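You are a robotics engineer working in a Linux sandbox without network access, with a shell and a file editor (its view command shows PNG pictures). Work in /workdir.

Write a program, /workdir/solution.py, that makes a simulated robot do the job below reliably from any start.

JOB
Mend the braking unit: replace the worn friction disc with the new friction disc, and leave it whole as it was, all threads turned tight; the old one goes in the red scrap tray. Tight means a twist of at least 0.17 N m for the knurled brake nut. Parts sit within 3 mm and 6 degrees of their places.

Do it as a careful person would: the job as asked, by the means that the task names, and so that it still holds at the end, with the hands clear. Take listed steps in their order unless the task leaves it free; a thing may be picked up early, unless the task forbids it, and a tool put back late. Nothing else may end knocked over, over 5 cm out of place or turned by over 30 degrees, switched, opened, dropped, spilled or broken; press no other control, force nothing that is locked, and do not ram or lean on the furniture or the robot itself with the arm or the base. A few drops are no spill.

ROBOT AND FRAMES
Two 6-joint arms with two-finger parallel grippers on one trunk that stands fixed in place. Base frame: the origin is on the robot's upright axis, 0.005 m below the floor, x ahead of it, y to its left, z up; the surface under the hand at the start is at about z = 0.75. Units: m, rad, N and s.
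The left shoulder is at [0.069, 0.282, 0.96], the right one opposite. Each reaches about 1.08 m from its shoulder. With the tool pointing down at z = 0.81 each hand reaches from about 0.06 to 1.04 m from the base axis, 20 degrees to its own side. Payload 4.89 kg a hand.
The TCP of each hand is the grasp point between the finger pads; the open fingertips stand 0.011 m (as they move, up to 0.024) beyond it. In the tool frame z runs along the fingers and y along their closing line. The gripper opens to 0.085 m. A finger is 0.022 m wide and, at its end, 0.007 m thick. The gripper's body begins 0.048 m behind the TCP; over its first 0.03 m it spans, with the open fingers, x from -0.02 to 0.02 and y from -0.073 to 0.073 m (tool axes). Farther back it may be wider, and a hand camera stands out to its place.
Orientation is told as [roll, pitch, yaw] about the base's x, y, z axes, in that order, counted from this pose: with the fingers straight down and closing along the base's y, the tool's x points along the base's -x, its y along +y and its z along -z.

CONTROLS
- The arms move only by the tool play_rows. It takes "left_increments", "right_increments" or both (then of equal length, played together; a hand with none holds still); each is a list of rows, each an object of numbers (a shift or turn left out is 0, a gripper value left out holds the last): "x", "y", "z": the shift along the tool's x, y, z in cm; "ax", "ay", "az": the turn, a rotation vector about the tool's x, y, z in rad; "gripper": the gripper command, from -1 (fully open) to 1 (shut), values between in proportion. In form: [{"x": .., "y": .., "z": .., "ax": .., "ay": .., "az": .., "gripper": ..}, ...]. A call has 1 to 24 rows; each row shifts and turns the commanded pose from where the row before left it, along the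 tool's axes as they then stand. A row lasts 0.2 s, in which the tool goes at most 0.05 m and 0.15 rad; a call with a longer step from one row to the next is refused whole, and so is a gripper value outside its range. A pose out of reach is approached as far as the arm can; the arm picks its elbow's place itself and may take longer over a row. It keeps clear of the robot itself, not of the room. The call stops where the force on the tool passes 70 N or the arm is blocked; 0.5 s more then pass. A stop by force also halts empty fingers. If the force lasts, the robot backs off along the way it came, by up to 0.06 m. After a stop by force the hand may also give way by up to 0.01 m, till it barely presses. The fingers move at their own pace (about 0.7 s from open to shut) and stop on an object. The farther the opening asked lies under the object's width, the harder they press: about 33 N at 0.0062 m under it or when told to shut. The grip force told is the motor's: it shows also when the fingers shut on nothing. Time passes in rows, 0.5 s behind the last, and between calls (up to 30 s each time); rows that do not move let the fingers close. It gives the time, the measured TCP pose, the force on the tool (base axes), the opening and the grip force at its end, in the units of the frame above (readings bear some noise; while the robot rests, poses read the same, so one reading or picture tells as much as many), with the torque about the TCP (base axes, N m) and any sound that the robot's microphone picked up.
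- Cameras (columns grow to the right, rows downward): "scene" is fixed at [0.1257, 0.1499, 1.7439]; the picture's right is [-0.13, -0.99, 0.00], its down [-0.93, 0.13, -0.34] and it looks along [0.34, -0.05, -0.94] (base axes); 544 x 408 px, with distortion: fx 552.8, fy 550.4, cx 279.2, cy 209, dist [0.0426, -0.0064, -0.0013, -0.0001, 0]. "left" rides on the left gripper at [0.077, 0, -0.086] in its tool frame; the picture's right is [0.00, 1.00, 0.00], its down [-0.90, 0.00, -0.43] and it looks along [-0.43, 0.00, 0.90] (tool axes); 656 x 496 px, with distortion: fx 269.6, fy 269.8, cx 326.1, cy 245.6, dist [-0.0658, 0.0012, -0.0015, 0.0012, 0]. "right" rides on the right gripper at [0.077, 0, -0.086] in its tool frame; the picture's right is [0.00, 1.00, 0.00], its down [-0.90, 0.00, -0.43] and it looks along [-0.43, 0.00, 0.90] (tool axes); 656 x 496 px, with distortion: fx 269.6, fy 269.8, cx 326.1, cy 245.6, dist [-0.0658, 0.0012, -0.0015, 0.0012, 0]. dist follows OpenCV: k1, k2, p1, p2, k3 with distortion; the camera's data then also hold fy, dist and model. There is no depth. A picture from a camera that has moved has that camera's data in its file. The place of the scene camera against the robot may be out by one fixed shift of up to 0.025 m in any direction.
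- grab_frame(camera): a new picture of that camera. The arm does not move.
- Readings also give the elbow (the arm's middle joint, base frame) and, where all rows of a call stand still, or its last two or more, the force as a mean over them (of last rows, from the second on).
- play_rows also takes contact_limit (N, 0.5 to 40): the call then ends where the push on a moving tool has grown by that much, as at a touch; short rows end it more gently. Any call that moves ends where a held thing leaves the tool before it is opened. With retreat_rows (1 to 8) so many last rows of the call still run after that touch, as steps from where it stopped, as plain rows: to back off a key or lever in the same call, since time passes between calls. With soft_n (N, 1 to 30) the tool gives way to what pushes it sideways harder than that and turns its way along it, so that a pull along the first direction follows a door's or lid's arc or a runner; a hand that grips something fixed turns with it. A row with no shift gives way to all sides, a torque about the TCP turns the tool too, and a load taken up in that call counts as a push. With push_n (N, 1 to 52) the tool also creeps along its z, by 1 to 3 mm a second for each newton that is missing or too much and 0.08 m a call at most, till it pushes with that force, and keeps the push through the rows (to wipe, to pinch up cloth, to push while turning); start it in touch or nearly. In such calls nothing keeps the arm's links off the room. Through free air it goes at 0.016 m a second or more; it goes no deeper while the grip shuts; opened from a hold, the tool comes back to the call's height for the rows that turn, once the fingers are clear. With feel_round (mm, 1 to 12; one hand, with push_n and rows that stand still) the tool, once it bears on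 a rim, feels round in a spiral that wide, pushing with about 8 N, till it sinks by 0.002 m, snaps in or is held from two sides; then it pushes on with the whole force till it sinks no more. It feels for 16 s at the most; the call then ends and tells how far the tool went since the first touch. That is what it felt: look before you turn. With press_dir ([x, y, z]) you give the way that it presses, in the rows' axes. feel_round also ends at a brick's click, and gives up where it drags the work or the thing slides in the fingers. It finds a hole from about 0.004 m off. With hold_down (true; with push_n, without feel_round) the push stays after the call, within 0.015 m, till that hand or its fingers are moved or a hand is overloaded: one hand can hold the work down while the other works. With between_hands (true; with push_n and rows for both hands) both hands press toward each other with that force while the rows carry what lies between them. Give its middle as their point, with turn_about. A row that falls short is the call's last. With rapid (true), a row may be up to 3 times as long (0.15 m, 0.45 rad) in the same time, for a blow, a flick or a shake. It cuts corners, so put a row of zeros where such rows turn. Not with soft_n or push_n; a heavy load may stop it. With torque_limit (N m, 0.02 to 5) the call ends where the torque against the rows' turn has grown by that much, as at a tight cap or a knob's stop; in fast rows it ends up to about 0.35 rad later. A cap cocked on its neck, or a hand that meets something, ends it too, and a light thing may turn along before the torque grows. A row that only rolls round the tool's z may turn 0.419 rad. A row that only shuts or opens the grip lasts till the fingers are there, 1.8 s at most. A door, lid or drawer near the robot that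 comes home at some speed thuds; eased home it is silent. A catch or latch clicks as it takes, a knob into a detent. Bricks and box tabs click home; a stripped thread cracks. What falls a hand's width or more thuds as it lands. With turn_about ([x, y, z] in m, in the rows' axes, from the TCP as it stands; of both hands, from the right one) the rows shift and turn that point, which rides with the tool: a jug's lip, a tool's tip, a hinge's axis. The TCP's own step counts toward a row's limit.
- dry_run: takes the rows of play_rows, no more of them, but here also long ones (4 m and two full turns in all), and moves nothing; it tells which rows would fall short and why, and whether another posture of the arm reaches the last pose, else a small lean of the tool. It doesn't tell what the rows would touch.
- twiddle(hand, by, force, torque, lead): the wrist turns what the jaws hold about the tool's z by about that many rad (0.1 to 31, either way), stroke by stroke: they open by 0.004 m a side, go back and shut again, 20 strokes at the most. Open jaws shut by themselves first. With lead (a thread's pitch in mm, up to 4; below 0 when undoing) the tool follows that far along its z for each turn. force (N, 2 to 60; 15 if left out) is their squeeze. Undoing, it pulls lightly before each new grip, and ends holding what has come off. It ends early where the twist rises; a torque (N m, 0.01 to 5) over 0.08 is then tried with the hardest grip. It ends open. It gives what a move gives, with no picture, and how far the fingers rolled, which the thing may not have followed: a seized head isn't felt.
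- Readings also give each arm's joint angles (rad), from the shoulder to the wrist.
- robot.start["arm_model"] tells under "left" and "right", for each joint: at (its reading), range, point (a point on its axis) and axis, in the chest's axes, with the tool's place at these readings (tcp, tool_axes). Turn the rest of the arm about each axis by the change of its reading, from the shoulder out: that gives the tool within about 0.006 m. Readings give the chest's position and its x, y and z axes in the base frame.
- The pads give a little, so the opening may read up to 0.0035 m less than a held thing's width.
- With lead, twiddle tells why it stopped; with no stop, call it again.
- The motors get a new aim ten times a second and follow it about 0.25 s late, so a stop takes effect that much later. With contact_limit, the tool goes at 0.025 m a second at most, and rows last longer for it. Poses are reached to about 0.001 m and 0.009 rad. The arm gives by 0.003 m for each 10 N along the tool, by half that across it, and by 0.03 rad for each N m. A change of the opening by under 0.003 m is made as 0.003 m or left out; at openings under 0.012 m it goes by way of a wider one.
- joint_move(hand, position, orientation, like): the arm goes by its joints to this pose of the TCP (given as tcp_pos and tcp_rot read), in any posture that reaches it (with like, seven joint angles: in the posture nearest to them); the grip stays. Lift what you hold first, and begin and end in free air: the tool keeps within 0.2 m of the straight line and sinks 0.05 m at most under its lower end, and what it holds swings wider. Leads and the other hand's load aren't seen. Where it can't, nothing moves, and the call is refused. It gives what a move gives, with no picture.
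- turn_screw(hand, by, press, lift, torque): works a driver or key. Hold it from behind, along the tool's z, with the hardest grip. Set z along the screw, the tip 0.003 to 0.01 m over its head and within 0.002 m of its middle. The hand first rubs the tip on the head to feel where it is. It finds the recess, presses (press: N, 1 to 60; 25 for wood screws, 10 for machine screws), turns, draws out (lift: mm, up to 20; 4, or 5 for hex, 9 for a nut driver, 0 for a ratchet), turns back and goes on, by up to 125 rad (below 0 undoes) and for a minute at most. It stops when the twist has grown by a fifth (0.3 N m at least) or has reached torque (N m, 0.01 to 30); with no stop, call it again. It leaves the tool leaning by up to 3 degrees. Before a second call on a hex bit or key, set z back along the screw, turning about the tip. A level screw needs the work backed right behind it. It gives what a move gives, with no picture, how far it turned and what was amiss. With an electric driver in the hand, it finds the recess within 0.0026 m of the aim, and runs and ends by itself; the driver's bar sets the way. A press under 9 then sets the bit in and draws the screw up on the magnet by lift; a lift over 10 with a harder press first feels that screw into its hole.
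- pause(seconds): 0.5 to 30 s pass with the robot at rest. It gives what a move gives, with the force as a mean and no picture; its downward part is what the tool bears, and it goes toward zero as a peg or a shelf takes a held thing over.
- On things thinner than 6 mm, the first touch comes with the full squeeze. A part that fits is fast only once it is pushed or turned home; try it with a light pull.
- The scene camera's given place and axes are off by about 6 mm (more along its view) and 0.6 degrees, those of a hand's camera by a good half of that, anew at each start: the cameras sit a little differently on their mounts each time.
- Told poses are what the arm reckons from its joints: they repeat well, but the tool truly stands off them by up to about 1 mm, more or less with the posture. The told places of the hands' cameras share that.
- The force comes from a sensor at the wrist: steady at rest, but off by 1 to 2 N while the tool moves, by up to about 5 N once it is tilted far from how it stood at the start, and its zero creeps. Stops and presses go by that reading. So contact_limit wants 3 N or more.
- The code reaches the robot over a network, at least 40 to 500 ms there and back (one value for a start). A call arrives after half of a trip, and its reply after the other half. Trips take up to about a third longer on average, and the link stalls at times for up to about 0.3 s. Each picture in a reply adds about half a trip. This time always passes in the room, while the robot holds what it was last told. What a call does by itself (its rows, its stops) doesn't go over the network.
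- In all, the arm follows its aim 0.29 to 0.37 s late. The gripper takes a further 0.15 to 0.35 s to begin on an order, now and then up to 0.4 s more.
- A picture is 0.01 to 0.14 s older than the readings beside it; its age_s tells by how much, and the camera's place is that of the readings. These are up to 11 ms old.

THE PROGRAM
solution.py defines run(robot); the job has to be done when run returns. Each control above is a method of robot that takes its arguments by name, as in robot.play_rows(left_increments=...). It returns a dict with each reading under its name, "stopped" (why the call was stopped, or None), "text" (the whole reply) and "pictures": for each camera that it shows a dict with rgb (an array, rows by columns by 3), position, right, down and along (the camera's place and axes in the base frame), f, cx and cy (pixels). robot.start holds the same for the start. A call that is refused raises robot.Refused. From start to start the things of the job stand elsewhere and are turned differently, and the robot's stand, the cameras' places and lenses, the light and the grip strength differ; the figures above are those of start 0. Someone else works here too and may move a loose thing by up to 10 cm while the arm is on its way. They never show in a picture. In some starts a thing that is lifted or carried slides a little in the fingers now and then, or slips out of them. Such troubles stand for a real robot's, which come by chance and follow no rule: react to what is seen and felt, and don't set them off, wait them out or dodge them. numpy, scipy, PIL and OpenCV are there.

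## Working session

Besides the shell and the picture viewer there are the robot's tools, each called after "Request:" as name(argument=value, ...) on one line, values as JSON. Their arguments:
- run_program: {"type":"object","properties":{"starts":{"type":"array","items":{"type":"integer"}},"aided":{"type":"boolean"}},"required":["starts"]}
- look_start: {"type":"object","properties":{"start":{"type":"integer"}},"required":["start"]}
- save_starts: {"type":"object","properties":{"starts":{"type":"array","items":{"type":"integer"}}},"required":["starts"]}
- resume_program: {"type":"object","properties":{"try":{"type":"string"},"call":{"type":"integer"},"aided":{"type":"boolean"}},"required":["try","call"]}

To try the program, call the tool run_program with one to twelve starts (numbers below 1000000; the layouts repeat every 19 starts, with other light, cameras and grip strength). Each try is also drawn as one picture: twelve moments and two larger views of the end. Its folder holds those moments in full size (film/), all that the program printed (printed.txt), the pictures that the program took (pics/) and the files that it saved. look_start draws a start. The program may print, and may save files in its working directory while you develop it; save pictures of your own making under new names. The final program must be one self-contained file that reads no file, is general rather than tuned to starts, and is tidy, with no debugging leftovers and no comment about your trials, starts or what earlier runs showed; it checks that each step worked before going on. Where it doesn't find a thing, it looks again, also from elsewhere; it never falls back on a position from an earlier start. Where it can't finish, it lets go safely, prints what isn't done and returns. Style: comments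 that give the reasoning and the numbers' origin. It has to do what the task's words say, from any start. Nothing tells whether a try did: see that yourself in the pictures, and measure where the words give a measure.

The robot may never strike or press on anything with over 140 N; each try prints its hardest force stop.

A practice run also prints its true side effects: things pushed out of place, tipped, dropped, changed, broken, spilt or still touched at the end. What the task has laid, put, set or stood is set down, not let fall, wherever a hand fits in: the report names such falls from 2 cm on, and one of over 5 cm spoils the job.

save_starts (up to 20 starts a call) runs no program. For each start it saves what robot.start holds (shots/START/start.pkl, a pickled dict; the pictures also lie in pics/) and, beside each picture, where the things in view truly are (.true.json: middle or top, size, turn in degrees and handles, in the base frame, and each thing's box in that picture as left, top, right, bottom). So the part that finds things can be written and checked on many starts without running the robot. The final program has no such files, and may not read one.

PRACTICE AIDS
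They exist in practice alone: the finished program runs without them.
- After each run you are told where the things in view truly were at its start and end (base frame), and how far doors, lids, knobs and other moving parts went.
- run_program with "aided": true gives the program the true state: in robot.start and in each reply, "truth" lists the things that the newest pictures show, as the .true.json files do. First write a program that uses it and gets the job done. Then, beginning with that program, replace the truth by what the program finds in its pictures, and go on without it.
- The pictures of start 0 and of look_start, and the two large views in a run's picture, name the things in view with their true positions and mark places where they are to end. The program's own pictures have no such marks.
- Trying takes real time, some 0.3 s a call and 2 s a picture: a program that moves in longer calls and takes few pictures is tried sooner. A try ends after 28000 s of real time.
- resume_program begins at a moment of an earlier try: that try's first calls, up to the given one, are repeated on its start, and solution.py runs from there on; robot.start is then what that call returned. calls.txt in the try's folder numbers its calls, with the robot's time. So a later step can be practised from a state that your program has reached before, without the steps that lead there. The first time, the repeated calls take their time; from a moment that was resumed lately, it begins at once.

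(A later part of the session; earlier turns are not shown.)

```bash
cd /workdir && cat dev/p0_head.py dev/p1*.py
```

```text
"""Mend the braking unit: swap the worn friction disc for the new one.

The leaflet gives the stack, bottom to top: hex shaft and three studs, friction disc, pressure
plate, three knurled nuts, red cover.  The left hand takes it apart from the top, parks the parts
on bare table, sets the worn disc in the scrap tray and builds the stack up again.

Everything is located by fitting the known outlines of the parts to edges in the hand camera's
pictures, afresh before each grasp and each placing, since things may be moved and may slip.
Poses are 4 x 4 matrices.  A part's frame lies in the middle of its foot, with z up its axis.
"""
from collections import namedtuple
from contextlib import contextmanager, suppress
from functools import cache, partial
from itertools import chain, product

import cv2
import numpy as np
from scipy.spatial.transform import Rotation

UP = np.array([0.0, 0.0, 1.0])


# ---------------------------------------------------------------------------------------- poses

def pose(position=(0, 0, 0), turn=(0, 0, 0)):
    """The pose with this position and rotation vector."""
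    result = np.eye(4)
    result[:3, :3] = Rotation.from_rotvec(np.array(turn, float)).as_matrix()
    result[:3, 3] = position
    return result


def upright(position, yaw=0.0):
    return pose(position, (0, 0, yaw))


def raised(frame, height):
    return pose((0, 0, height)) @ frame


def apply(frame, points):
    return np.asarray(points, float) @ frame[:3, :3].T + frame[:3, 3]


def relative(frame, other):
    """The pose `other` as seen from `frame`."""
    return np.linalg.solve(frame, other)


def turn_of(frame):
    return Rotation.from_matrix(frame[:3, :3]).as_rotvec()


def tilt_of(frame):
    return float(np.arccos(np.clip(frame[2, 2], -1, 1)))


def yaw_of(frame):
    """The turn about the frame's own z that is left when its tilt is taken out."""
    return float(np.arctan2(frame[1, 0] - frame[0, 1], frame[0, 0] + frame[1, 1]))


def tipping(frame, tilt):
    """The least turn that gives the frame's z this tilt."""
    way = np.arctan2(frame[1, 2], frame[0, 2])
    return (tilt - tilt_of(frame)) * np.array([-np.sin(way), np.cos(way), 0])


def wrap(angle, period=2 * np.pi):
    return (angle + period / 2) % period - period / 2


def flat_distance(frame, other):
    return float(np.linalg.norm(frame[:2, 3] - other[:2, 3]))


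# ---------------------------------------------------------------------------------------- shapes
# Sizes (m) are the parts' own, measured with the jaws and in calibrated pictures.

# How the colour inside an outline differs from the colour outside it, as RGB weights.
ANY = (0, 0, 0)
DARKER = (-0.58, -0.58, -0.58)
GREENER = (0, 1, 0)
BLUER = (0, 0, 1)
REDDER = (0.82, -0.41, -0.41)
YELLOWER = (0.55, 0.25, -0.8)


def ring(radius, z, tint=ANY, at=(0, 0), count=48, facing=1):
    """Samples of a circle, one a row: point, outward normal, tint, facing.

    `facing` is 1 for the rim of a top face, -1 for that of an underside, and 0 on a smooth flank.
    """
    angles = (np.arange(count) + 0.5) * 2 * np.pi / count
    normals = np.c_[np.cos(angles), np.sin(angles), np.zeros(count)]
    return np.c_[normals * radius + (*at, z), normals, np.tile((*tint, facing), (count, 1))]


def flank(radius, foot, top, tint=ANY, count=5):
    """Samples all over a cylinder's side; those on its skyline serve as outline."""
    heights = foot + (np.arange(count) + 0.5) * (top - foot) / count
    return np.vstack([ring(radius, z, tint, facing=0) for z in heights])


def polygon(corners, z, tint=ANY, spacing=0.004, facing=1):
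    """Samples of a counter-clockwise polygon, keeping off the corners, which pictures blur."""
    corners = np.array(corners, float)
    rows = []
    for a, b in zip(corners, np.roll(corners, -1, axis=0)):
        length = np.linalg.norm(b - a)
        along = (b - a) / length
        for s in np.linspace(0.0014, length - 0.0014, max(3, round(length / spacing))):
            rows.append([*(a + along * s), z, along[1], -along[0], 0, *tint, facing])
    return np.array(rows)


def rectangle(half_x, half_y, y=0.0):
    return [(half_x, y - half_y), (half_x, y + half_y), (-half_x, y + half_y), (-half_x, y - half_y)]


def on_circle(radius, count):
    """Points spaced evenly round a circle, the first on the y axis."""
    angles = np.pi / 2 + np.arange(count) * 2 * np.pi / count
    return radius * np.c_[np.cos(angles), np.sin(angles)]


def distances(points, solids, frame):
    """How far points lie outside of solids that stand in a frame.

    A solid is a cylinder (x, y, radius, foot, top); two half widths more make it a rounded box.
    """
    points = apply(np.linalg.inv(frame), points)
    result = np.inf
    for x, y, radius, foot, top, *half in solids:
        outside = np.abs(points[:, :2] - (x, y)) - (half or 0)
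        beside = np.linalg.norm(np.maximum(outside, 0), axis=1) + np.minimum(outside.max(1), 0) - radius
        over = np.maximum(foot - points[:, 2], points[:, 2] - top)
        result = np.minimum(result, np.where(np.minimum(beside, over) > 0, np.hypot(beside, over),
                                             np.maximum(beside, over)))
    return result


class Shape:
    """Outlines to look for, and the cylinders (x, y, radius, foot, top) that can hide them."""

    def __init__(self, outlines, solids):
        self.points, self.normals, self.tints, self.facing = np.hsplit(np.vstack(outlines), (3, 6, 9))
        self.tangents = np.where(self.facing, np.cross(UP, self.normals), UP)
        self.solids = solids

    def outline(self, eye):
        """The samples that show as edges to an eye in the shape's frame, and their ways outward."""
        rays = eye - self.points
        rays /= np.linalg.norm(rays, axis=1, keepdims=True)
        skyline = np.abs((rays * self.normals).sum(1)) < np.pi / 48 * np.hypot(rays[:, 0], rays[:, 1])
        end_on = np.abs((rays * self.tangents).sum(1)) > 0.93
        index = np.flatnonzero((skyline | (self.facing[:, 0] != 0)) & ~end_on)
        index = index[~self.hides(self.points[index], eye)]
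        turned_away = (self.facing != 0) & (self.facing * rays[:, 2:] < 0.1)
        outward = np.where(turned_away, self.facing * UP, self.normals)
        if abs(rays[:, 2].mean()) < 0.6:
            # Faces seen at a glancing angle mirror the room; only the silhouette is sure to show.
            index = index[~self.hides((self.points + 0.001 * outward - 0.05 * rays)[index], eye)]
        return index, outward[index]

    def hides(self, points, eye):
        """Which points are hidden from the eye by this shape; both in the shape's frame."""
        rays = eye - points
        rise = np.where(np.abs(rays[:, 2]) < 1e-9, 1e-9, rays[:, 2])
        hidden = np.zeros(len(points), bool)
        for x, y, radius, foot, top, *_ in self.solids:
            a, b = (foot - points[:, 2]) / rise, (top - points[:, 2]) / rise
            enter, leave = np.maximum(np.minimum(a, b), 0), np.maximum(a, b)
            start = points[:, :2] - (x, y)
            nearest = -(start * rays[:, :2]).sum(1) / ((rays[:, :2] ** 2).sum(1) + 1e-12)
            nearest = np.clip(nearest, enter, leave)[:, None]
            miss = np.linalg.norm(start + nearest * rays[:, :2], axis=1)
            hidden |= (leave > 1e-4) & (miss < radius - 0.0002)
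        return hidden


class Box(Shape):
    """A box of one colour shows only where it ends: at the rims of its far walls and the feet of its near ones."""

    def outline(self, eye):
        index = np.flatnonzero(self.facing[:, 0] * ((eye - self.points) * self.normals).sum(1) < 0)
        return index, self.normals[index]


def ramp(values, low, high):
    return np.clip((values - low) / (high - low), 0, 1)


def shares(colours):
    """Red, green and blue as shares of their sum, which light and shade leave alone."""
    return colours / (colours.sum(-1, keepdims=True) + 15)


# How likely a colour is to be a thing's.  The limits are wide, since the colours shift from start
# to start; colours only propose and veto, and outlines decide.

def red(colours):
    r, g, b = np.moveaxis(shares(colours), -1, 0)
    return ramp(r - np.maximum(g, b), 0.06, 0.14) * ramp(g - b, 0.16, 0.1)


def golden(colours):
    r, g, b = np.moveaxis(shares(colours), -1, 0)
    return ramp(np.minimum(r, g) - b, 0.01, 0.07)


def grey(colours):
    r, g, b = np.moveaxis(shares(colours), -1, 0)
    return ramp(r - b, 0.14, 0.08)


# A line along which the jaws can take a part: across its axis, or off that through a wall.
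Grip = namedtuple("Grip", "width height slope offset", defaults=(0, 0))


class Kind:
    """What a thing looks like, and how it can be held.

    rounds, marks: outlines that do not, and that do, show its turn; period: the turn after which
    it looks the same; colour, radius, middle: colour, size and height of its bulk; grips: the
    best first; rests: the tilts at which it stays put; hollows: what is cut out of its solids.
    """

    def __init__(self, rounds, marks, solids, period, colour, radius, middle,
                 grips=(), rests=(0,), hollows=(), shape=Shape):
        self.rounds = Shape(rounds, solids) if rounds else None
        self.shape = shape(rounds + marks, solids)
        self.height = max(solid[4] for solid in solids)
        self.period, self.colour, self.radius, self.middle = period, colour, radius, middle * UP
        self.grips, self.rests, self.hollows = grips, rests, hollows

    def gaps(self, points, frame):
        """How far points lie from the material of such a thing in this pose."""
        return np.maximum(distances(points, self.shape.solids, frame), -distances(points, self.hollows, frame))

    def extent(self, frame):
        """The heights of the lowest and the highest point of such a thing in this pose."""
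        heights = [apply(frame, (x, y, z))[2] + side * radius * np.sin(tilt_of(frame))
                   for x, y, radius, *ends in self.shape.solids for z in ends[:2] for side in (-1, 1)]
        return min(heights), max(heights)


STUDS = on_circle(0.037, 3)
HEXAGON = on_circle(0.0083, 6)      # the shaft's corners point at the studs

# Heights over the table at which each part's foot sits in the unit.
COVER_SEAT, DISC_SEAT, PLATE_SEAT, NUT_SEAT = 0.043, 0.066, 0.075, 0.081
STUD_TOP = 0.090
NUT_WIDTH = 0.020
THREAD, PITCH = 0.006, 0.001        # a nut runs six turns, and then stands on the stud's point
TRAY_FLOOR = 0.004
STANDS, LIES, HEADSTAND = 0.0, np.pi / 2, np.pi
ON_KNOB = 2.68          # upside down, the cover rests on its knob and its shoulder

COVER_TOP = [ring(0.0523, 0.0705, REDDER, count=72),
             *[polygon(rectangle(0.025, 0.0045, y), 0.0722, GREENER) for y in (-0.03, 0.03)]]
COVER = Kind([COVER_TOP[0], flank(0.0525, 0, 0.07, REDDER, 12), ring(0.0523, 0.0005, REDDER, facing=-1),
              flank(0.0133, 0.073, 0.091, DARKER, 14), ring(0.0128, 0.072, DARKER, count=24, facing=-1)],
             COVER_TOP[1:],
             [(0, 0, 0.0523, 0.0005, 0.0705), (0, 0, 0.0128, 0.07, 0.092)],
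             np.pi, red, 0.0525, 0.05, [Grip(0.026, 0.0825), Grip(0.0025, 0.005, offset=0.0512)],
             (STANDS, LIES, ON_KNOB), [(0, 0, 0.05, -1, 0.068)])
NUT = Kind([ring(0.0097, 0.0254, count=32), ring(0.0032, 0.026, DARKER, count=20),
            flank(0.0096, 0.014, 0.026, YELLOWER), ring(0.0096, 0.0145, count=20, facing=-1),
            flank(0.0065, 0, 0.014, YELLOWER, 7), ring(0.0064, 0, count=24, facing=-1),
            ring(0.0032, 0, DARKER, count=20, facing=-1)], [],
           [(0, 0, 0.0065, 0, 0.015), (0, 0, 0.0096, 0.0145, 0.0254), (0, 0, 0.003, 0.02, 0.026)],
           None, golden, 0.011, 0.015, [Grip(NUT_WIDTH, 0.02), Grip(0.026, 0.013, LIES), Grip(0.013, 0.004)],
           (STANDS, LIES, HEADSTAND))
PLATE = Kind([ring(0.0429, 0.006), ring(0.0154, 0.018, count=36), ring(0.0206, 0.018, count=24),
              ring(0.021, 0.006, count=24, facing=-1), ring(0.0429, 0, facing=-1), ring(0.0154, 0, facing=-1)],
             [ring(0.0036, z, at=stud, count=12, facing=way) for stud in STUDS for z, way in ((0.006, 1), (0, -1))],
             [(0, 0, 0.043, 0, 0.006), (0, 0, 0.0206, 0.006, 0.018)],
             2 * np.pi / 3, grey, 0.043, 0.006, [Grip(0.042, 0.012), Grip(0.031, 0.003, offset=0.0275)],
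             (STANDS, LIES, HEADSTAND), [(0, 0, 0.0154, -1, 1)])
TRAY = Kind([], [polygon(rectangle(0.07, 0.06), 0.025, REDDER, 0.006),
                 polygon(rectangle(0.069, 0.059), 0.005, REDDER, 0.006, facing=-1)],    # its foot is rounded
            [(0, 0, 0, 0, 0.025, (0.07, 0.06))],
            np.pi, red, 0.068, 0.02, hollows=[(0, 0, 0, TRAY_FLOOR, 1, (0.067, 0.057))], shape=Box)

# The leaflet leans on a stand.  Its frame lies in its face, in the middle one of three red pictures.
LEAFLET_SLOPE, PICTURE_HEIGHT = 0.98, 0.076
LEAFLET = Kind([], [polygon(np.add(rectangle(0.21, 0.158), (0.022, 0.073)), 0, REDDER, 0.01)],
               [(0.022, 0.073, 0, -0.16, 0, (0.21, 0.158))], 2 * np.pi, red, 0.037, 0)


def disc_kind(colour, lining, hub):
    return Kind([ring(0.0289, 0.009, lining), ring(0.0289, 0.0005, lining, facing=-1),
                 ring(0.0141, 0.02, hub, count=36), flank(0.014, 0.009, 0.02, hub),
                 ring(0.0141, 0, hub, count=36, facing=-1), ring(0.0077, 0, count=24, facing=-1)],
                [polygon(HEXAGON, 0.02, DARKER, 0.0014)],
                [(0, 0, 0.029, 0.0005, 0.009), (0, 0, 0.014, 0.009, 0.02)],
                np.pi / 3, colour, 0.029, 0.008, [Grip(0.028, 0.0145), Grip(0.058, 0.0045)],
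                (STANDS, LIES, HEADSTAND))


NEW_DISC = disc_kind(golden, YELLOWER, BLUER)
WORN_DISC = disc_kind(grey, ANY, ANY)


# What is fixed to the unit, for the hand to keep off: base, flange, body, armature, shaft, studs.
UNIT_SOLIDS = [(0, 0, 0.005, 0, 0.016, (0.07, 0.06)), (0, 0, 0.02, 0, COVER_SEAT, (0.035, 0.035)),
               (0, 0, 0.0486, 0, 0.06), (0, 0, 0.0425, 0, DISC_SEAT), (0, 0, 0.008, 0, 0.086),
               *[(*stud, 0.0045, 0, STUD_TOP) for stud in STUDS]]


def unit_kind(disc, plate, nuts):
    """The open unit, with or without disc and plate, and with nuts on the studs listed."""
    flange = [(x * np.cos(a) - y * np.sin(a), x * np.sin(a) + y * np.cos(a))
              for a in np.arange(4) * np.pi / 2 for x, y in ((0.0552, -0.041), (0.0552, 0.041))]
    rounds = [ring(0.0486, 0.0593, YELLOWER)]
    marks = [polygon(flange, 0.0415, DARKER, 0.009)]
    marks += [ring(0.0038, 0.0158, DARKER, bolt, 12) for bolt in rectangle(0.0657, 0.0557)]
    solids = [(0, 0, 0.055, 0.012, 0.041), (0, 0, 0.0486, 0.041, 0.0593), (0, 0, 0.0425, 0.06, 0.066)]
    if plate:
        rounds += [ring(0.043, NUT_SEAT), ring(0.0155, PLATE_SEAT + PLATE.height, DARKER)]
        solids += [(0, 0, 0.043, PLATE_SEAT, NUT_SEAT), (0, 0, 0.021, NUT_SEAT, 0.086)]
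    else:
        rounds += [ring(0.0425, DISC_SEAT, BLUER)]
        solids += [(*stud, 0.0045, DISC_SEAT, STUD_TOP) for stud in STUDS]
    if disc:
        marks += [polygon(HEXAGON, DISC_SEAT + NEW_DISC.height, DARKER, 0.0014)]
    else:
        marks += [ring(0.0032, 0.0844, count=24)]   # the bright end of the shaft
    for stud in STUDS[sorted(nuts)]:
        marks += [ring(0.0033, NUT_SEAT + NUT.height, DARKER, stud, 24)]
        solids += [(*stud, 0.01, NUT_SEAT, NUT_SEAT + NUT.height)]
    return Kind(rounds, marks, solids, np.pi, grey, 0.043, NUT_SEAT if plate else DISC_SEAT)
```

```bash
cd /workdir && cat dev/p2_vision.py; cat tmp/r3025.py
```

```text
# ---------------------------------------------------------------------------------------- vision

SEEN = 0.55     # the share of an outline that has to be found; chance gives about a quarter


class View:
    """A picture with its camera.  A hand's view also knows the hand's pose and what it holds."""

    def __init__(self, picture):
        self.image = cv2.GaussianBlur(np.asarray(picture["rgb"], np.float32), (0, 0), 0.7)
        self.camera = pose(picture["position"], Rotation.from_matrix(
            np.c_[picture["right"], picture["down"], picture["along"]]).as_rotvec())
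        self.focal = np.array([picture["f"], picture.get("fy", picture["f"])])
        self.centre = np.array([picture["cx"], picture["cy"]])
        self.distortion = picture.get("dist", np.zeros(5))
        self.hand = self.gap = self.load = None

    def project(self, points, nudge=None):
        """Pixels of base-frame points; what is behind or far beside the camera falls outside."""
        camera = self.camera if nudge is None else self.camera @ nudge
        local = (points - camera[:3, 3]) @ camera[:3, :3]
        x, y = (local[:, :2] / np.maximum(local[:, 2:], 1e-3)).T
        k1, k2, p1, p2, k3 = self.distortion
        r2 = x * x + y * y
        gain = 1 + r2 * (k1 + r2 * (k2 + r2 * k3))
        pixels = np.c_[x * gain + 2 * p1 * x * y + p2 * (r2 + 2 * x * x),
                       y * gain + 2 * p2 * x * y + p1 * (r2 + 2 * y * y)] * self.focal + self.centre
        pixels[(local[:, 2] < 0.01) | (r2 > 4)] = -1000
        return pixels

    def sample(self, pixels):
        return cv2.remap(self.image, pixels.astype(np.float32), None, cv2.INTER_LINEAR,
                         borderMode=cv2.BORDER_REPLICATE)

    def shows(self, points, past_load=True):
        """Which points lie in the picture, not behind the gripper nor behind what it holds."""
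        pixels = self.project(points)
        size = np.array(self.image.shape[1::-1])
        shown = np.all((pixels > 3) & (pixels < size - 4), axis=1)
        if self.hand is None:
            return shown
        to_hand = np.linalg.inv(self.hand)
        local, eye = apply(to_hand, points), apply(to_hand, self.camera[:3, 3])
        # Follow each ray through the fingers' two sides; 30 mm over the TCP the palm begins.
        for side in (FINGER_HALF_WIDTH, -FINGER_HALF_WIDTH):
            share = np.clip((side - local[:, 0]) / (eye[0] - local[:, 0] + 1e-9), 0, 1)
            x, y, z = (local + share[:, None] * (eye - local)).T
            outward, above_tip = np.abs(y) - self.gap / 2, z + fingertip(self.gap)
            finger = (above_tip > -0.001) & (outward > -0.0008) & (outward < thickness(above_tip) + 0.002)
            shown &= ~((np.abs(x) < FINGER_HALF_WIDTH + 1e-4) & (finger | (z > 0.03)))
        if past_load and self.load is not None:
            shape, frame = self.load
            to_load = np.linalg.inv(frame)
            shown &= ~shape.hides(apply(to_load, points), apply(to_load, self.camera[:3, 3]))
        return shown

    def plan(self, grid):
        """The colours at a grid of base-frame points, and which of them are in sight."""
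        points = grid.reshape(-1, 3)
        colours = self.sample(self.project(points).reshape(*grid.shape[:2], 2))
        return colours, self.shows(points).reshape(grid.shape[:2])

    def edges(self, shape, frame, reach, held):
        """Look `reach` pixels to both sides of each visible outline sample for an edge.

        Gives the samples' numbers, the edges' pixels, the outline's normals in the picture, and
        how far off each edge lies (infinite where there is none).
        """
        index, outward = shape.outline(relative(frame, self.camera)[:3, 3])
        shown = self.shows(apply(frame, shape.points[index]), past_load=not held)
        index, outward = index[shown], outward[shown]
        if len(index) == 0:
            return index, np.zeros((0, 2)), np.zeros((0, 2)), np.zeros(0)
        pixels, ahead, outside = (self.project(apply(frame, shape.points[index] + 1e-4 * way))
                                  for way in (0, shape.tangents[index], outward))
        along = (ahead - pixels) / (np.linalg.norm(ahead - pixels, axis=1, keepdims=True) + 1e-12)
        normal = along[:, ::-1] * (1, -1)
        normal *= np.sign(((outside - pixels) * normal).sum(1))[:, None]

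        offsets = np.arange(-reach - 0.5, reach + 0.75, 0.5)
        line = pixels[:, None] + offsets[:, None] * normal[:, None]
        across = (self.sample(line - normal[:, None]) - self.sample(line + normal[:, None])) / 2
        lengthwise = (self.sample(line - along[:, None]) - self.sample(line + along[:, None])) / 2
        tints = shape.tints[index, None]
        size = np.linalg.norm(across, axis=2)
        strength = np.where(tints.any(axis=2), (across * tints).sum(2), size)

        # An edge is a peak of the gradient that stands over the grain (3 grey levels a pixel) and
        # runs the outline's way.  The root keeps a strong neighbour from outbidding a near edge.
        before, middle, after = strength[:, :-2], strength[:, 1:-1], strength[:, 2:]
        aligned = (np.linalg.norm(lengthwise, axis=2) < 0.7 * size)[:, 1:-1]
        peaks = (middle >= before) & (middle > after) & (middle > 3) & aligned
        merit = peaks * np.sqrt(np.abs(middle)) * np.exp(-0.5 * (offsets[1:-1] / reach) ** 2)
        best = np.arange(len(index)), merit.argmax(1)
        bend = np.minimum(before[best] - 2 * middle[best] + after[best], -1e-6)
        offset = offsets[1:-1][best[1]] + np.clip(0.25 * (before[best] - after[best]) / bend, -0.5, 0.5)
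        return index, pixels + offset[:, None] * normal, normal, np.where(peaks[best], offset, np.inf)


def match(shape, frame, views, held=False, reach=1.0, doubt=0):
    """The share of the visible outline that has an edge within `reach` pixels of its place.

    `doubt` adds so many misses to each view, which favours a pose that explains more edges.
    """
    offsets = np.concatenate([view.edges(shape, frame, reach, held)[3] for view in views])
    count = max(len(offsets) + doubt * len(views), 0.3 * np.sum(shape.facing > 0))
    return float(np.sum(np.abs(offsets) < reach) / count)


def fit_with_camera(shape, frame, views, freedom, camera_freedom, axes=np.eye(3), held=False,
                    reaches=(7, 5, 3, 2, 1.5, 1.5)):
    """Move a shape, and the camera on its mount, till the outlines lie on the edges in the views.

    `freedom` is how far the shape may be expected to shift and turn along and about `axes`, and
    `camera_freedom` the same for the camera.  Gives the shape's pose and the camera's correction.
    """
    scale = np.r_[freedom, camera_freedom]
    free = np.flatnonzero(scale)
    pivot = apply(frame, (0, 0, shape.points[:, 2].max()))

    def unpack(values):
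        full = np.zeros(12)
        full[free] = values * scale[free]
        moved = pose(pivot + axes @ full[:3], axes @ full[3:6]) @ pose(-pivot) @ frame
        return moved, pose(full[6:9], full[9:])

    def misses(values, found):
        moved, nudge = unpack(values)
        return np.concatenate([
            ((view.project(apply(moved, shape.points[index]), nudge) - pixels) * normal).sum(1)
            for view, (index, pixels, normal) in zip(views, found)])

    values = np.zeros(len(free))
    for reach in reaches:
        moved, nudge = unpack(values)
        found = []
        for view in views:
            # Nudging the camera is the same as moving the shape the opposite way before it.
            seen = view.camera @ relative(view.camera @ nudge, moved)
            *columns, offset = view.edges(shape, seen, reach, held)
            found.append([column[np.isfinite(offset)] for column in columns])
        for _ in range(3):
            miss = misses(values, found)
            slopes = np.array([(misses(values + step, found) - miss) / 1e-3
                               for step in 1e-3 * np.eye(len(free))])
            weighted = slopes / (1 + (miss / (0.3 * reach)) ** 2)   # Cauchy: stray edges fade out
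            values -= np.linalg.solve(weighted @ slopes.T + np.eye(len(free)), weighted @ miss + values)
    return unpack(values)


def fit(shape, frame, views, freedom, **options):
    return fit_with_camera(shape, frame, views, freedom, np.zeros(6), **options)[0]


def level_grid(centre, z, half, step):
    ticks = np.arange(-half, half, step)
    x, y = np.meshgrid(centre[0] + ticks, centre[1] + ticks)
    return np.dstack([x, y, np.full_like(x, z)])


def patch_score(kind, colours, shown, step):
    """How well a patch of the kind's colour and size stands out at each place of a plan."""
    size = int((1.3 * kind.radius + 0.01) / step)
    radii = np.hypot(*np.mgrid[-size:size + 1, -size:size + 1]) * step
    inside, around = radii < kind.radius, (radii > 1.15 * kind.radius + 0.004) & (radii < size * step)
    likely = (kind.colour(colours) * shown).astype(np.float32)
    return cv2.filter2D(likely, -1, inside / inside.sum() - around / around.sum())


def rim_score(kind, colours, shown, step, squashes):
    """How much of a rim of the kind's size runs round each place of a plan.

    Bare metal mirrors the room and has no colour of its own.  Edges are compared by twice their
    angle, so that light on dark counts like dark on light; a tilted rim is a squashed circle.
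    """
    slopes = sum(cv2.Sobel(colours, -1, *way, scale=1 / 8) * unit for way, unit in (((1, 0), 1), ((0, 1), 1j)))
    edges = (slopes ** 2).sum(2)
    edges = edges * shown / (np.abs(edges) + 50)
    size = int(kind.radius / step) + 2
    y, x = np.mgrid[-size:size + 1, -size:size + 1] * step
    scores = []
    for squash in squashes:
        for turn in np.exp(1j * np.arange(0, np.pi, np.pi / 6 if squash < 1 else np.pi)):
            place = (x + 1j * y) / turn
            weight = np.exp(-((np.hypot(place.real, place.imag / squash) - kind.radius) / step) ** 2)
            wanted = np.exp(2j * np.angle((place.real + 1j * place.imag / squash ** 2) * turn))
            scores.append(sum(cv2.filter2D(part(edges).astype(np.float32), -1, part(wanted) * weight / weight.sum())
                              for part in (np.real, np.imag)))
    return np.max(scores, axis=0)


def proposals(kind, views, zone, tumbled):
    """Likely places of a thing's middle in a zone: a centre, a half width and heights over that.

    Of several views two have to agree, which rules out the pictures on the standing leaflet.
    """
    (x, y, z), half, rises = zone
    step = 0.003
    rate = patch_score
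    if kind.colour is grey:
        rate = partial(rim_score, squashes=(1, 0.88, 0.76, 0.62) if tumbled else (1,))
    grids = np.array([level_grid((x, y), z + kind.middle[2] + rise, half, step) for rise in rises])
    score = np.array([np.sort([rate(kind, *view.plan(grid), step) for view in views], axis=0)[-2:][0]
                      for grid in grids])
    for _ in range(10 if tumbled else 6):
        best = np.unravel_index(score.argmax(), score.shape)
        if score[best] < 0.15:
            return
        yield grids[best]
        score[np.linalg.norm((grids - grids[best]) * (1, 1, 0.4), axis=3) < 0.01 + 0.3 * kind.radius] = 0


def attitudes(steepest):
    """Turns that point a thing's axis to all sides, half a radian apart, up to this tilt."""
    for tilt in np.arange(0, min(steepest, np.pi) + 0.01, np.pi / 6):
        for way in np.linspace(0, 2 * np.pi, 1 + int(4 * np.pi * np.sin(tilt)), endpoint=False):
            yield tilt * np.cos(way), tilt * np.sin(way), 0


def refine(kind, frame, views, loose):
    """The pose near a guess that fits the views best; a loose thing may also rise and tilt.

    The round outlines go first, as they look alike at any turn; of the turns that look alike in
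    all outlines, the one nearest to the guess is taken.
    """
    freedom = [0.02, 0.02, 0.01 * loose, 0.2 * loose, 0.2 * loose, 0.2]
    if kind.rounds:
        frame = fit(kind.rounds, frame, views, freedom)
    if kind.period:
        turns = [frame @ upright((0, 0, 0), turn)
                 for turn in np.arange(-kind.period / 2, kind.period / 2, 0.05)]
        reach = 2.0 if kind.rounds else 7.0
        frame = max(turns, key=lambda turned: match(kind.shape, turned, views, reach=reach))
        frame = fit(kind.shape, frame, views, freedom, reaches=(2 * reach, reach, 2, 1.5, 1.5))
    if loose:
        # The tilt is the least sure figure: a thing that fits about as well at rest is at rest.
        rest = min(kind.rests, key=lambda tilt: abs(tilt - tilt_of(frame)))
        middle = apply(frame, kind.middle)
        level = fit(kind.shape, pose(middle, tipping(frame, rest)) @ pose(-middle) @ frame, views,
                    [0.02, 0.02, 0.01, 0, 0, 0.2], reaches=(3, 2, 1.5))
        if match(kind.shape, level, views) > match(kind.shape, frame, views) - 0.06:
            return level
    return frame


def either_way(kind, frame, views):
    """A pose or its reverse, whichever fits better: the two ends of a round part look much alike.

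    It is turned over within its whole height, and so that its lowest step stays where it is.
    """
    reverses = [refine(kind, frame @ pose(height * UP, (np.pi, 0, 0)), views, loose=True)
                for height in (kind.height, kind.shape.solids[0][4])]
    return max([frame, *reverses], key=lambda way: match(kind.shape, way, views, doubt=30))


def is_seen(kind, frame, views):
    """Whether two of the views, or the only one, show such outlines with such a colour inside."""
    inside = apply(frame, ring(0.7 * kind.radius, kind.middle[2], count=24)[:, :3])
    votes = [match(kind.shape, frame, [view]) > SEEN
             and kind.colour(view.sample(view.project(inside)[None])).mean() > 0.4 for view in views]
    return sum(votes) >= min(2, len(views))


def detect(kind, views, zones, yaw=0.0, loose=True, tumbled=False):
    """The poses of the things of a kind in some zones, the best seen first.

    A thing that has tumbled may lean on something, by up to 65 degrees from a way it would rest.
    """
    def merit(frame, reach=1.0):
        return match(kind.shape, frame, views, reach=reach, doubt=30)

    steepest = max(kind.rests) + 1.13 if tumbled else 0.5
    found = []
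    for place in (place for zone in zones for place in proposals(kind, views, zone, tumbled)):
        guesses = [pose(place, turn) @ upright(-kind.middle, yaw) for turn in attitudes(steepest)]
        if kind.rounds:
            freedom = [0.02, 0.02, 0.005 * loose, 0, 0, 0.2 * tumbled]
            guesses = [fit(kind.rounds, guess, views, freedom, reaches=(9, 5)) for guess in guesses]
        guesses = sorted(guesses, key=partial(merit, reach=2.0))[-4:]
        found += [frame for frame in (refine(kind, guess, views, loose) for guess in guesses)
                  if is_seen(kind, frame, views) and tilt_of(frame) < steepest
                  and abs(apply(frame, kind.middle)[2] - place[2]) < 0.015 + 0.7 * kind.radius]
    if found and tumbled:
        found.append(either_way(kind, max(found, key=merit), views))
    distinct = []
    for frame in sorted(found, key=merit, reverse=True):
        middle = apply(frame, kind.middle)
        if all(np.linalg.norm(apply(other, kind.middle) - middle) > 1.5 * kind.radius for other in distinct):
            distinct.append(frame)
    return distinct


def detect_leaflet(views, centre):
    """The pose of the leaflet that faces the robot near a point of the table, or None."""
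    def merit(frame, reach=2.0):
        return match(LEAFLET.shape, frame, views, reach=reach, doubt=30)

    zone = centre, 0.5, (PICTURE_HEIGHT,)
    guesses = [upright(place, yaw) @ pose(turn=(LEAFLET_SLOPE, 0, 0)) for view in views
               for place in proposals(LEAFLET, [view], zone, False) for yaw in np.arange(-np.pi, 0, 0.05)]
    frames = [fit(LEAFLET.shape, guess, views, [0.02, 0.02, 0.005, 0, 0, 0.2], reaches=(12, 9, 7, 5, 3, 2))
              for guess in sorted(guesses, key=partial(merit, reach=7.0))[-6:]]
    # Set on the wrong red picture, half of the outline still fits.
    return max((frame for frame in frames if match(LEAFLET.shape, frame, views, reach=2.0) > 0.62),
               key=merit, default=None)


def bare_table(views, grid, sample):
    """Where some view shows a grid on the table to be bare, and where it is in sight at all.

    Bare table is smooth, and has the hue that prevails in a sample of the grid.
    """
    plans = [view.plan(grid) for view in views]
    table = np.median(np.vstack([colours[shown & sample] for colours, shown in plans]), axis=0)
    bare = []
    for colours, shown in plans:
        hue = np.linalg.norm(shares(colours) - shares(table), axis=2)
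        light = colours.sum(2) / table.sum()
        rough = cv2.morphologyEx(light, cv2.MORPH_GRADIENT, np.ones((3, 3), np.uint8))
        bare.append(shown & (hue < 0.04) & (light > 0.5) & (rough < 0.14))
    return np.any(bare, axis=0), np.any([shown for _, shown in plans], axis=0)

import r3005,core,time
from r3005 import *
r3005.R='/workdir/keep/3025/'
top=Shape(COVER_TOP,COVER.shape.solids); NS=(9,13,15,18,22)
fr,C=fit_with_camera(top,upright((0.441,0.107,0.7373+COVER_SEAT),np.radians(-166)),[V(n,0.085) for n in NS],[0.02,0.02,0,0,0,0.2],[0.004]*3+[0.006]*3,reaches=(16,16,12,8,5,3,2,1.5,1.5))
unit=raised(fr,-COVER_SEAT)
if __name__=='__main__':
  print([round(match(top,fr,[V(n,0.085,C)]),2) for n in NS])
  old=core.is_seen
  core.is_seen=lambda k,f,vs: sum(match(k.shape,f,[v])>SEEN for v in vs)>=2
  for ns in ((295,297,299),(303,305),(308,310),(323,325)):
    vs=[V(n,0.07,C) for n in ns]
    found=detect(PLATE,vs,[(unit[:3,3],0.11,np.arange(0.008,0.11,0.012))],0,tumbled=True); print(ns)
    for f in found:
        ins=apply(f,ring(0.7*PLATE.radius,PLATE.middle[2],count=24)[:,:3]); sh=[shares(v.sample(v.project(ins)[None]))[0] for v in vs]
        print('  ',F(f),[round(match(PLATE.shape,f,[v]),2) for v in vs],'r-b',[round(float(np.median(s[:,0]-s[:,2])),2) for s in sh],'g-b',[round(float(np.median(s[:,1]-s[:,2])),2) for s in sh],'passes old',old(PLATE,f,vs))
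```

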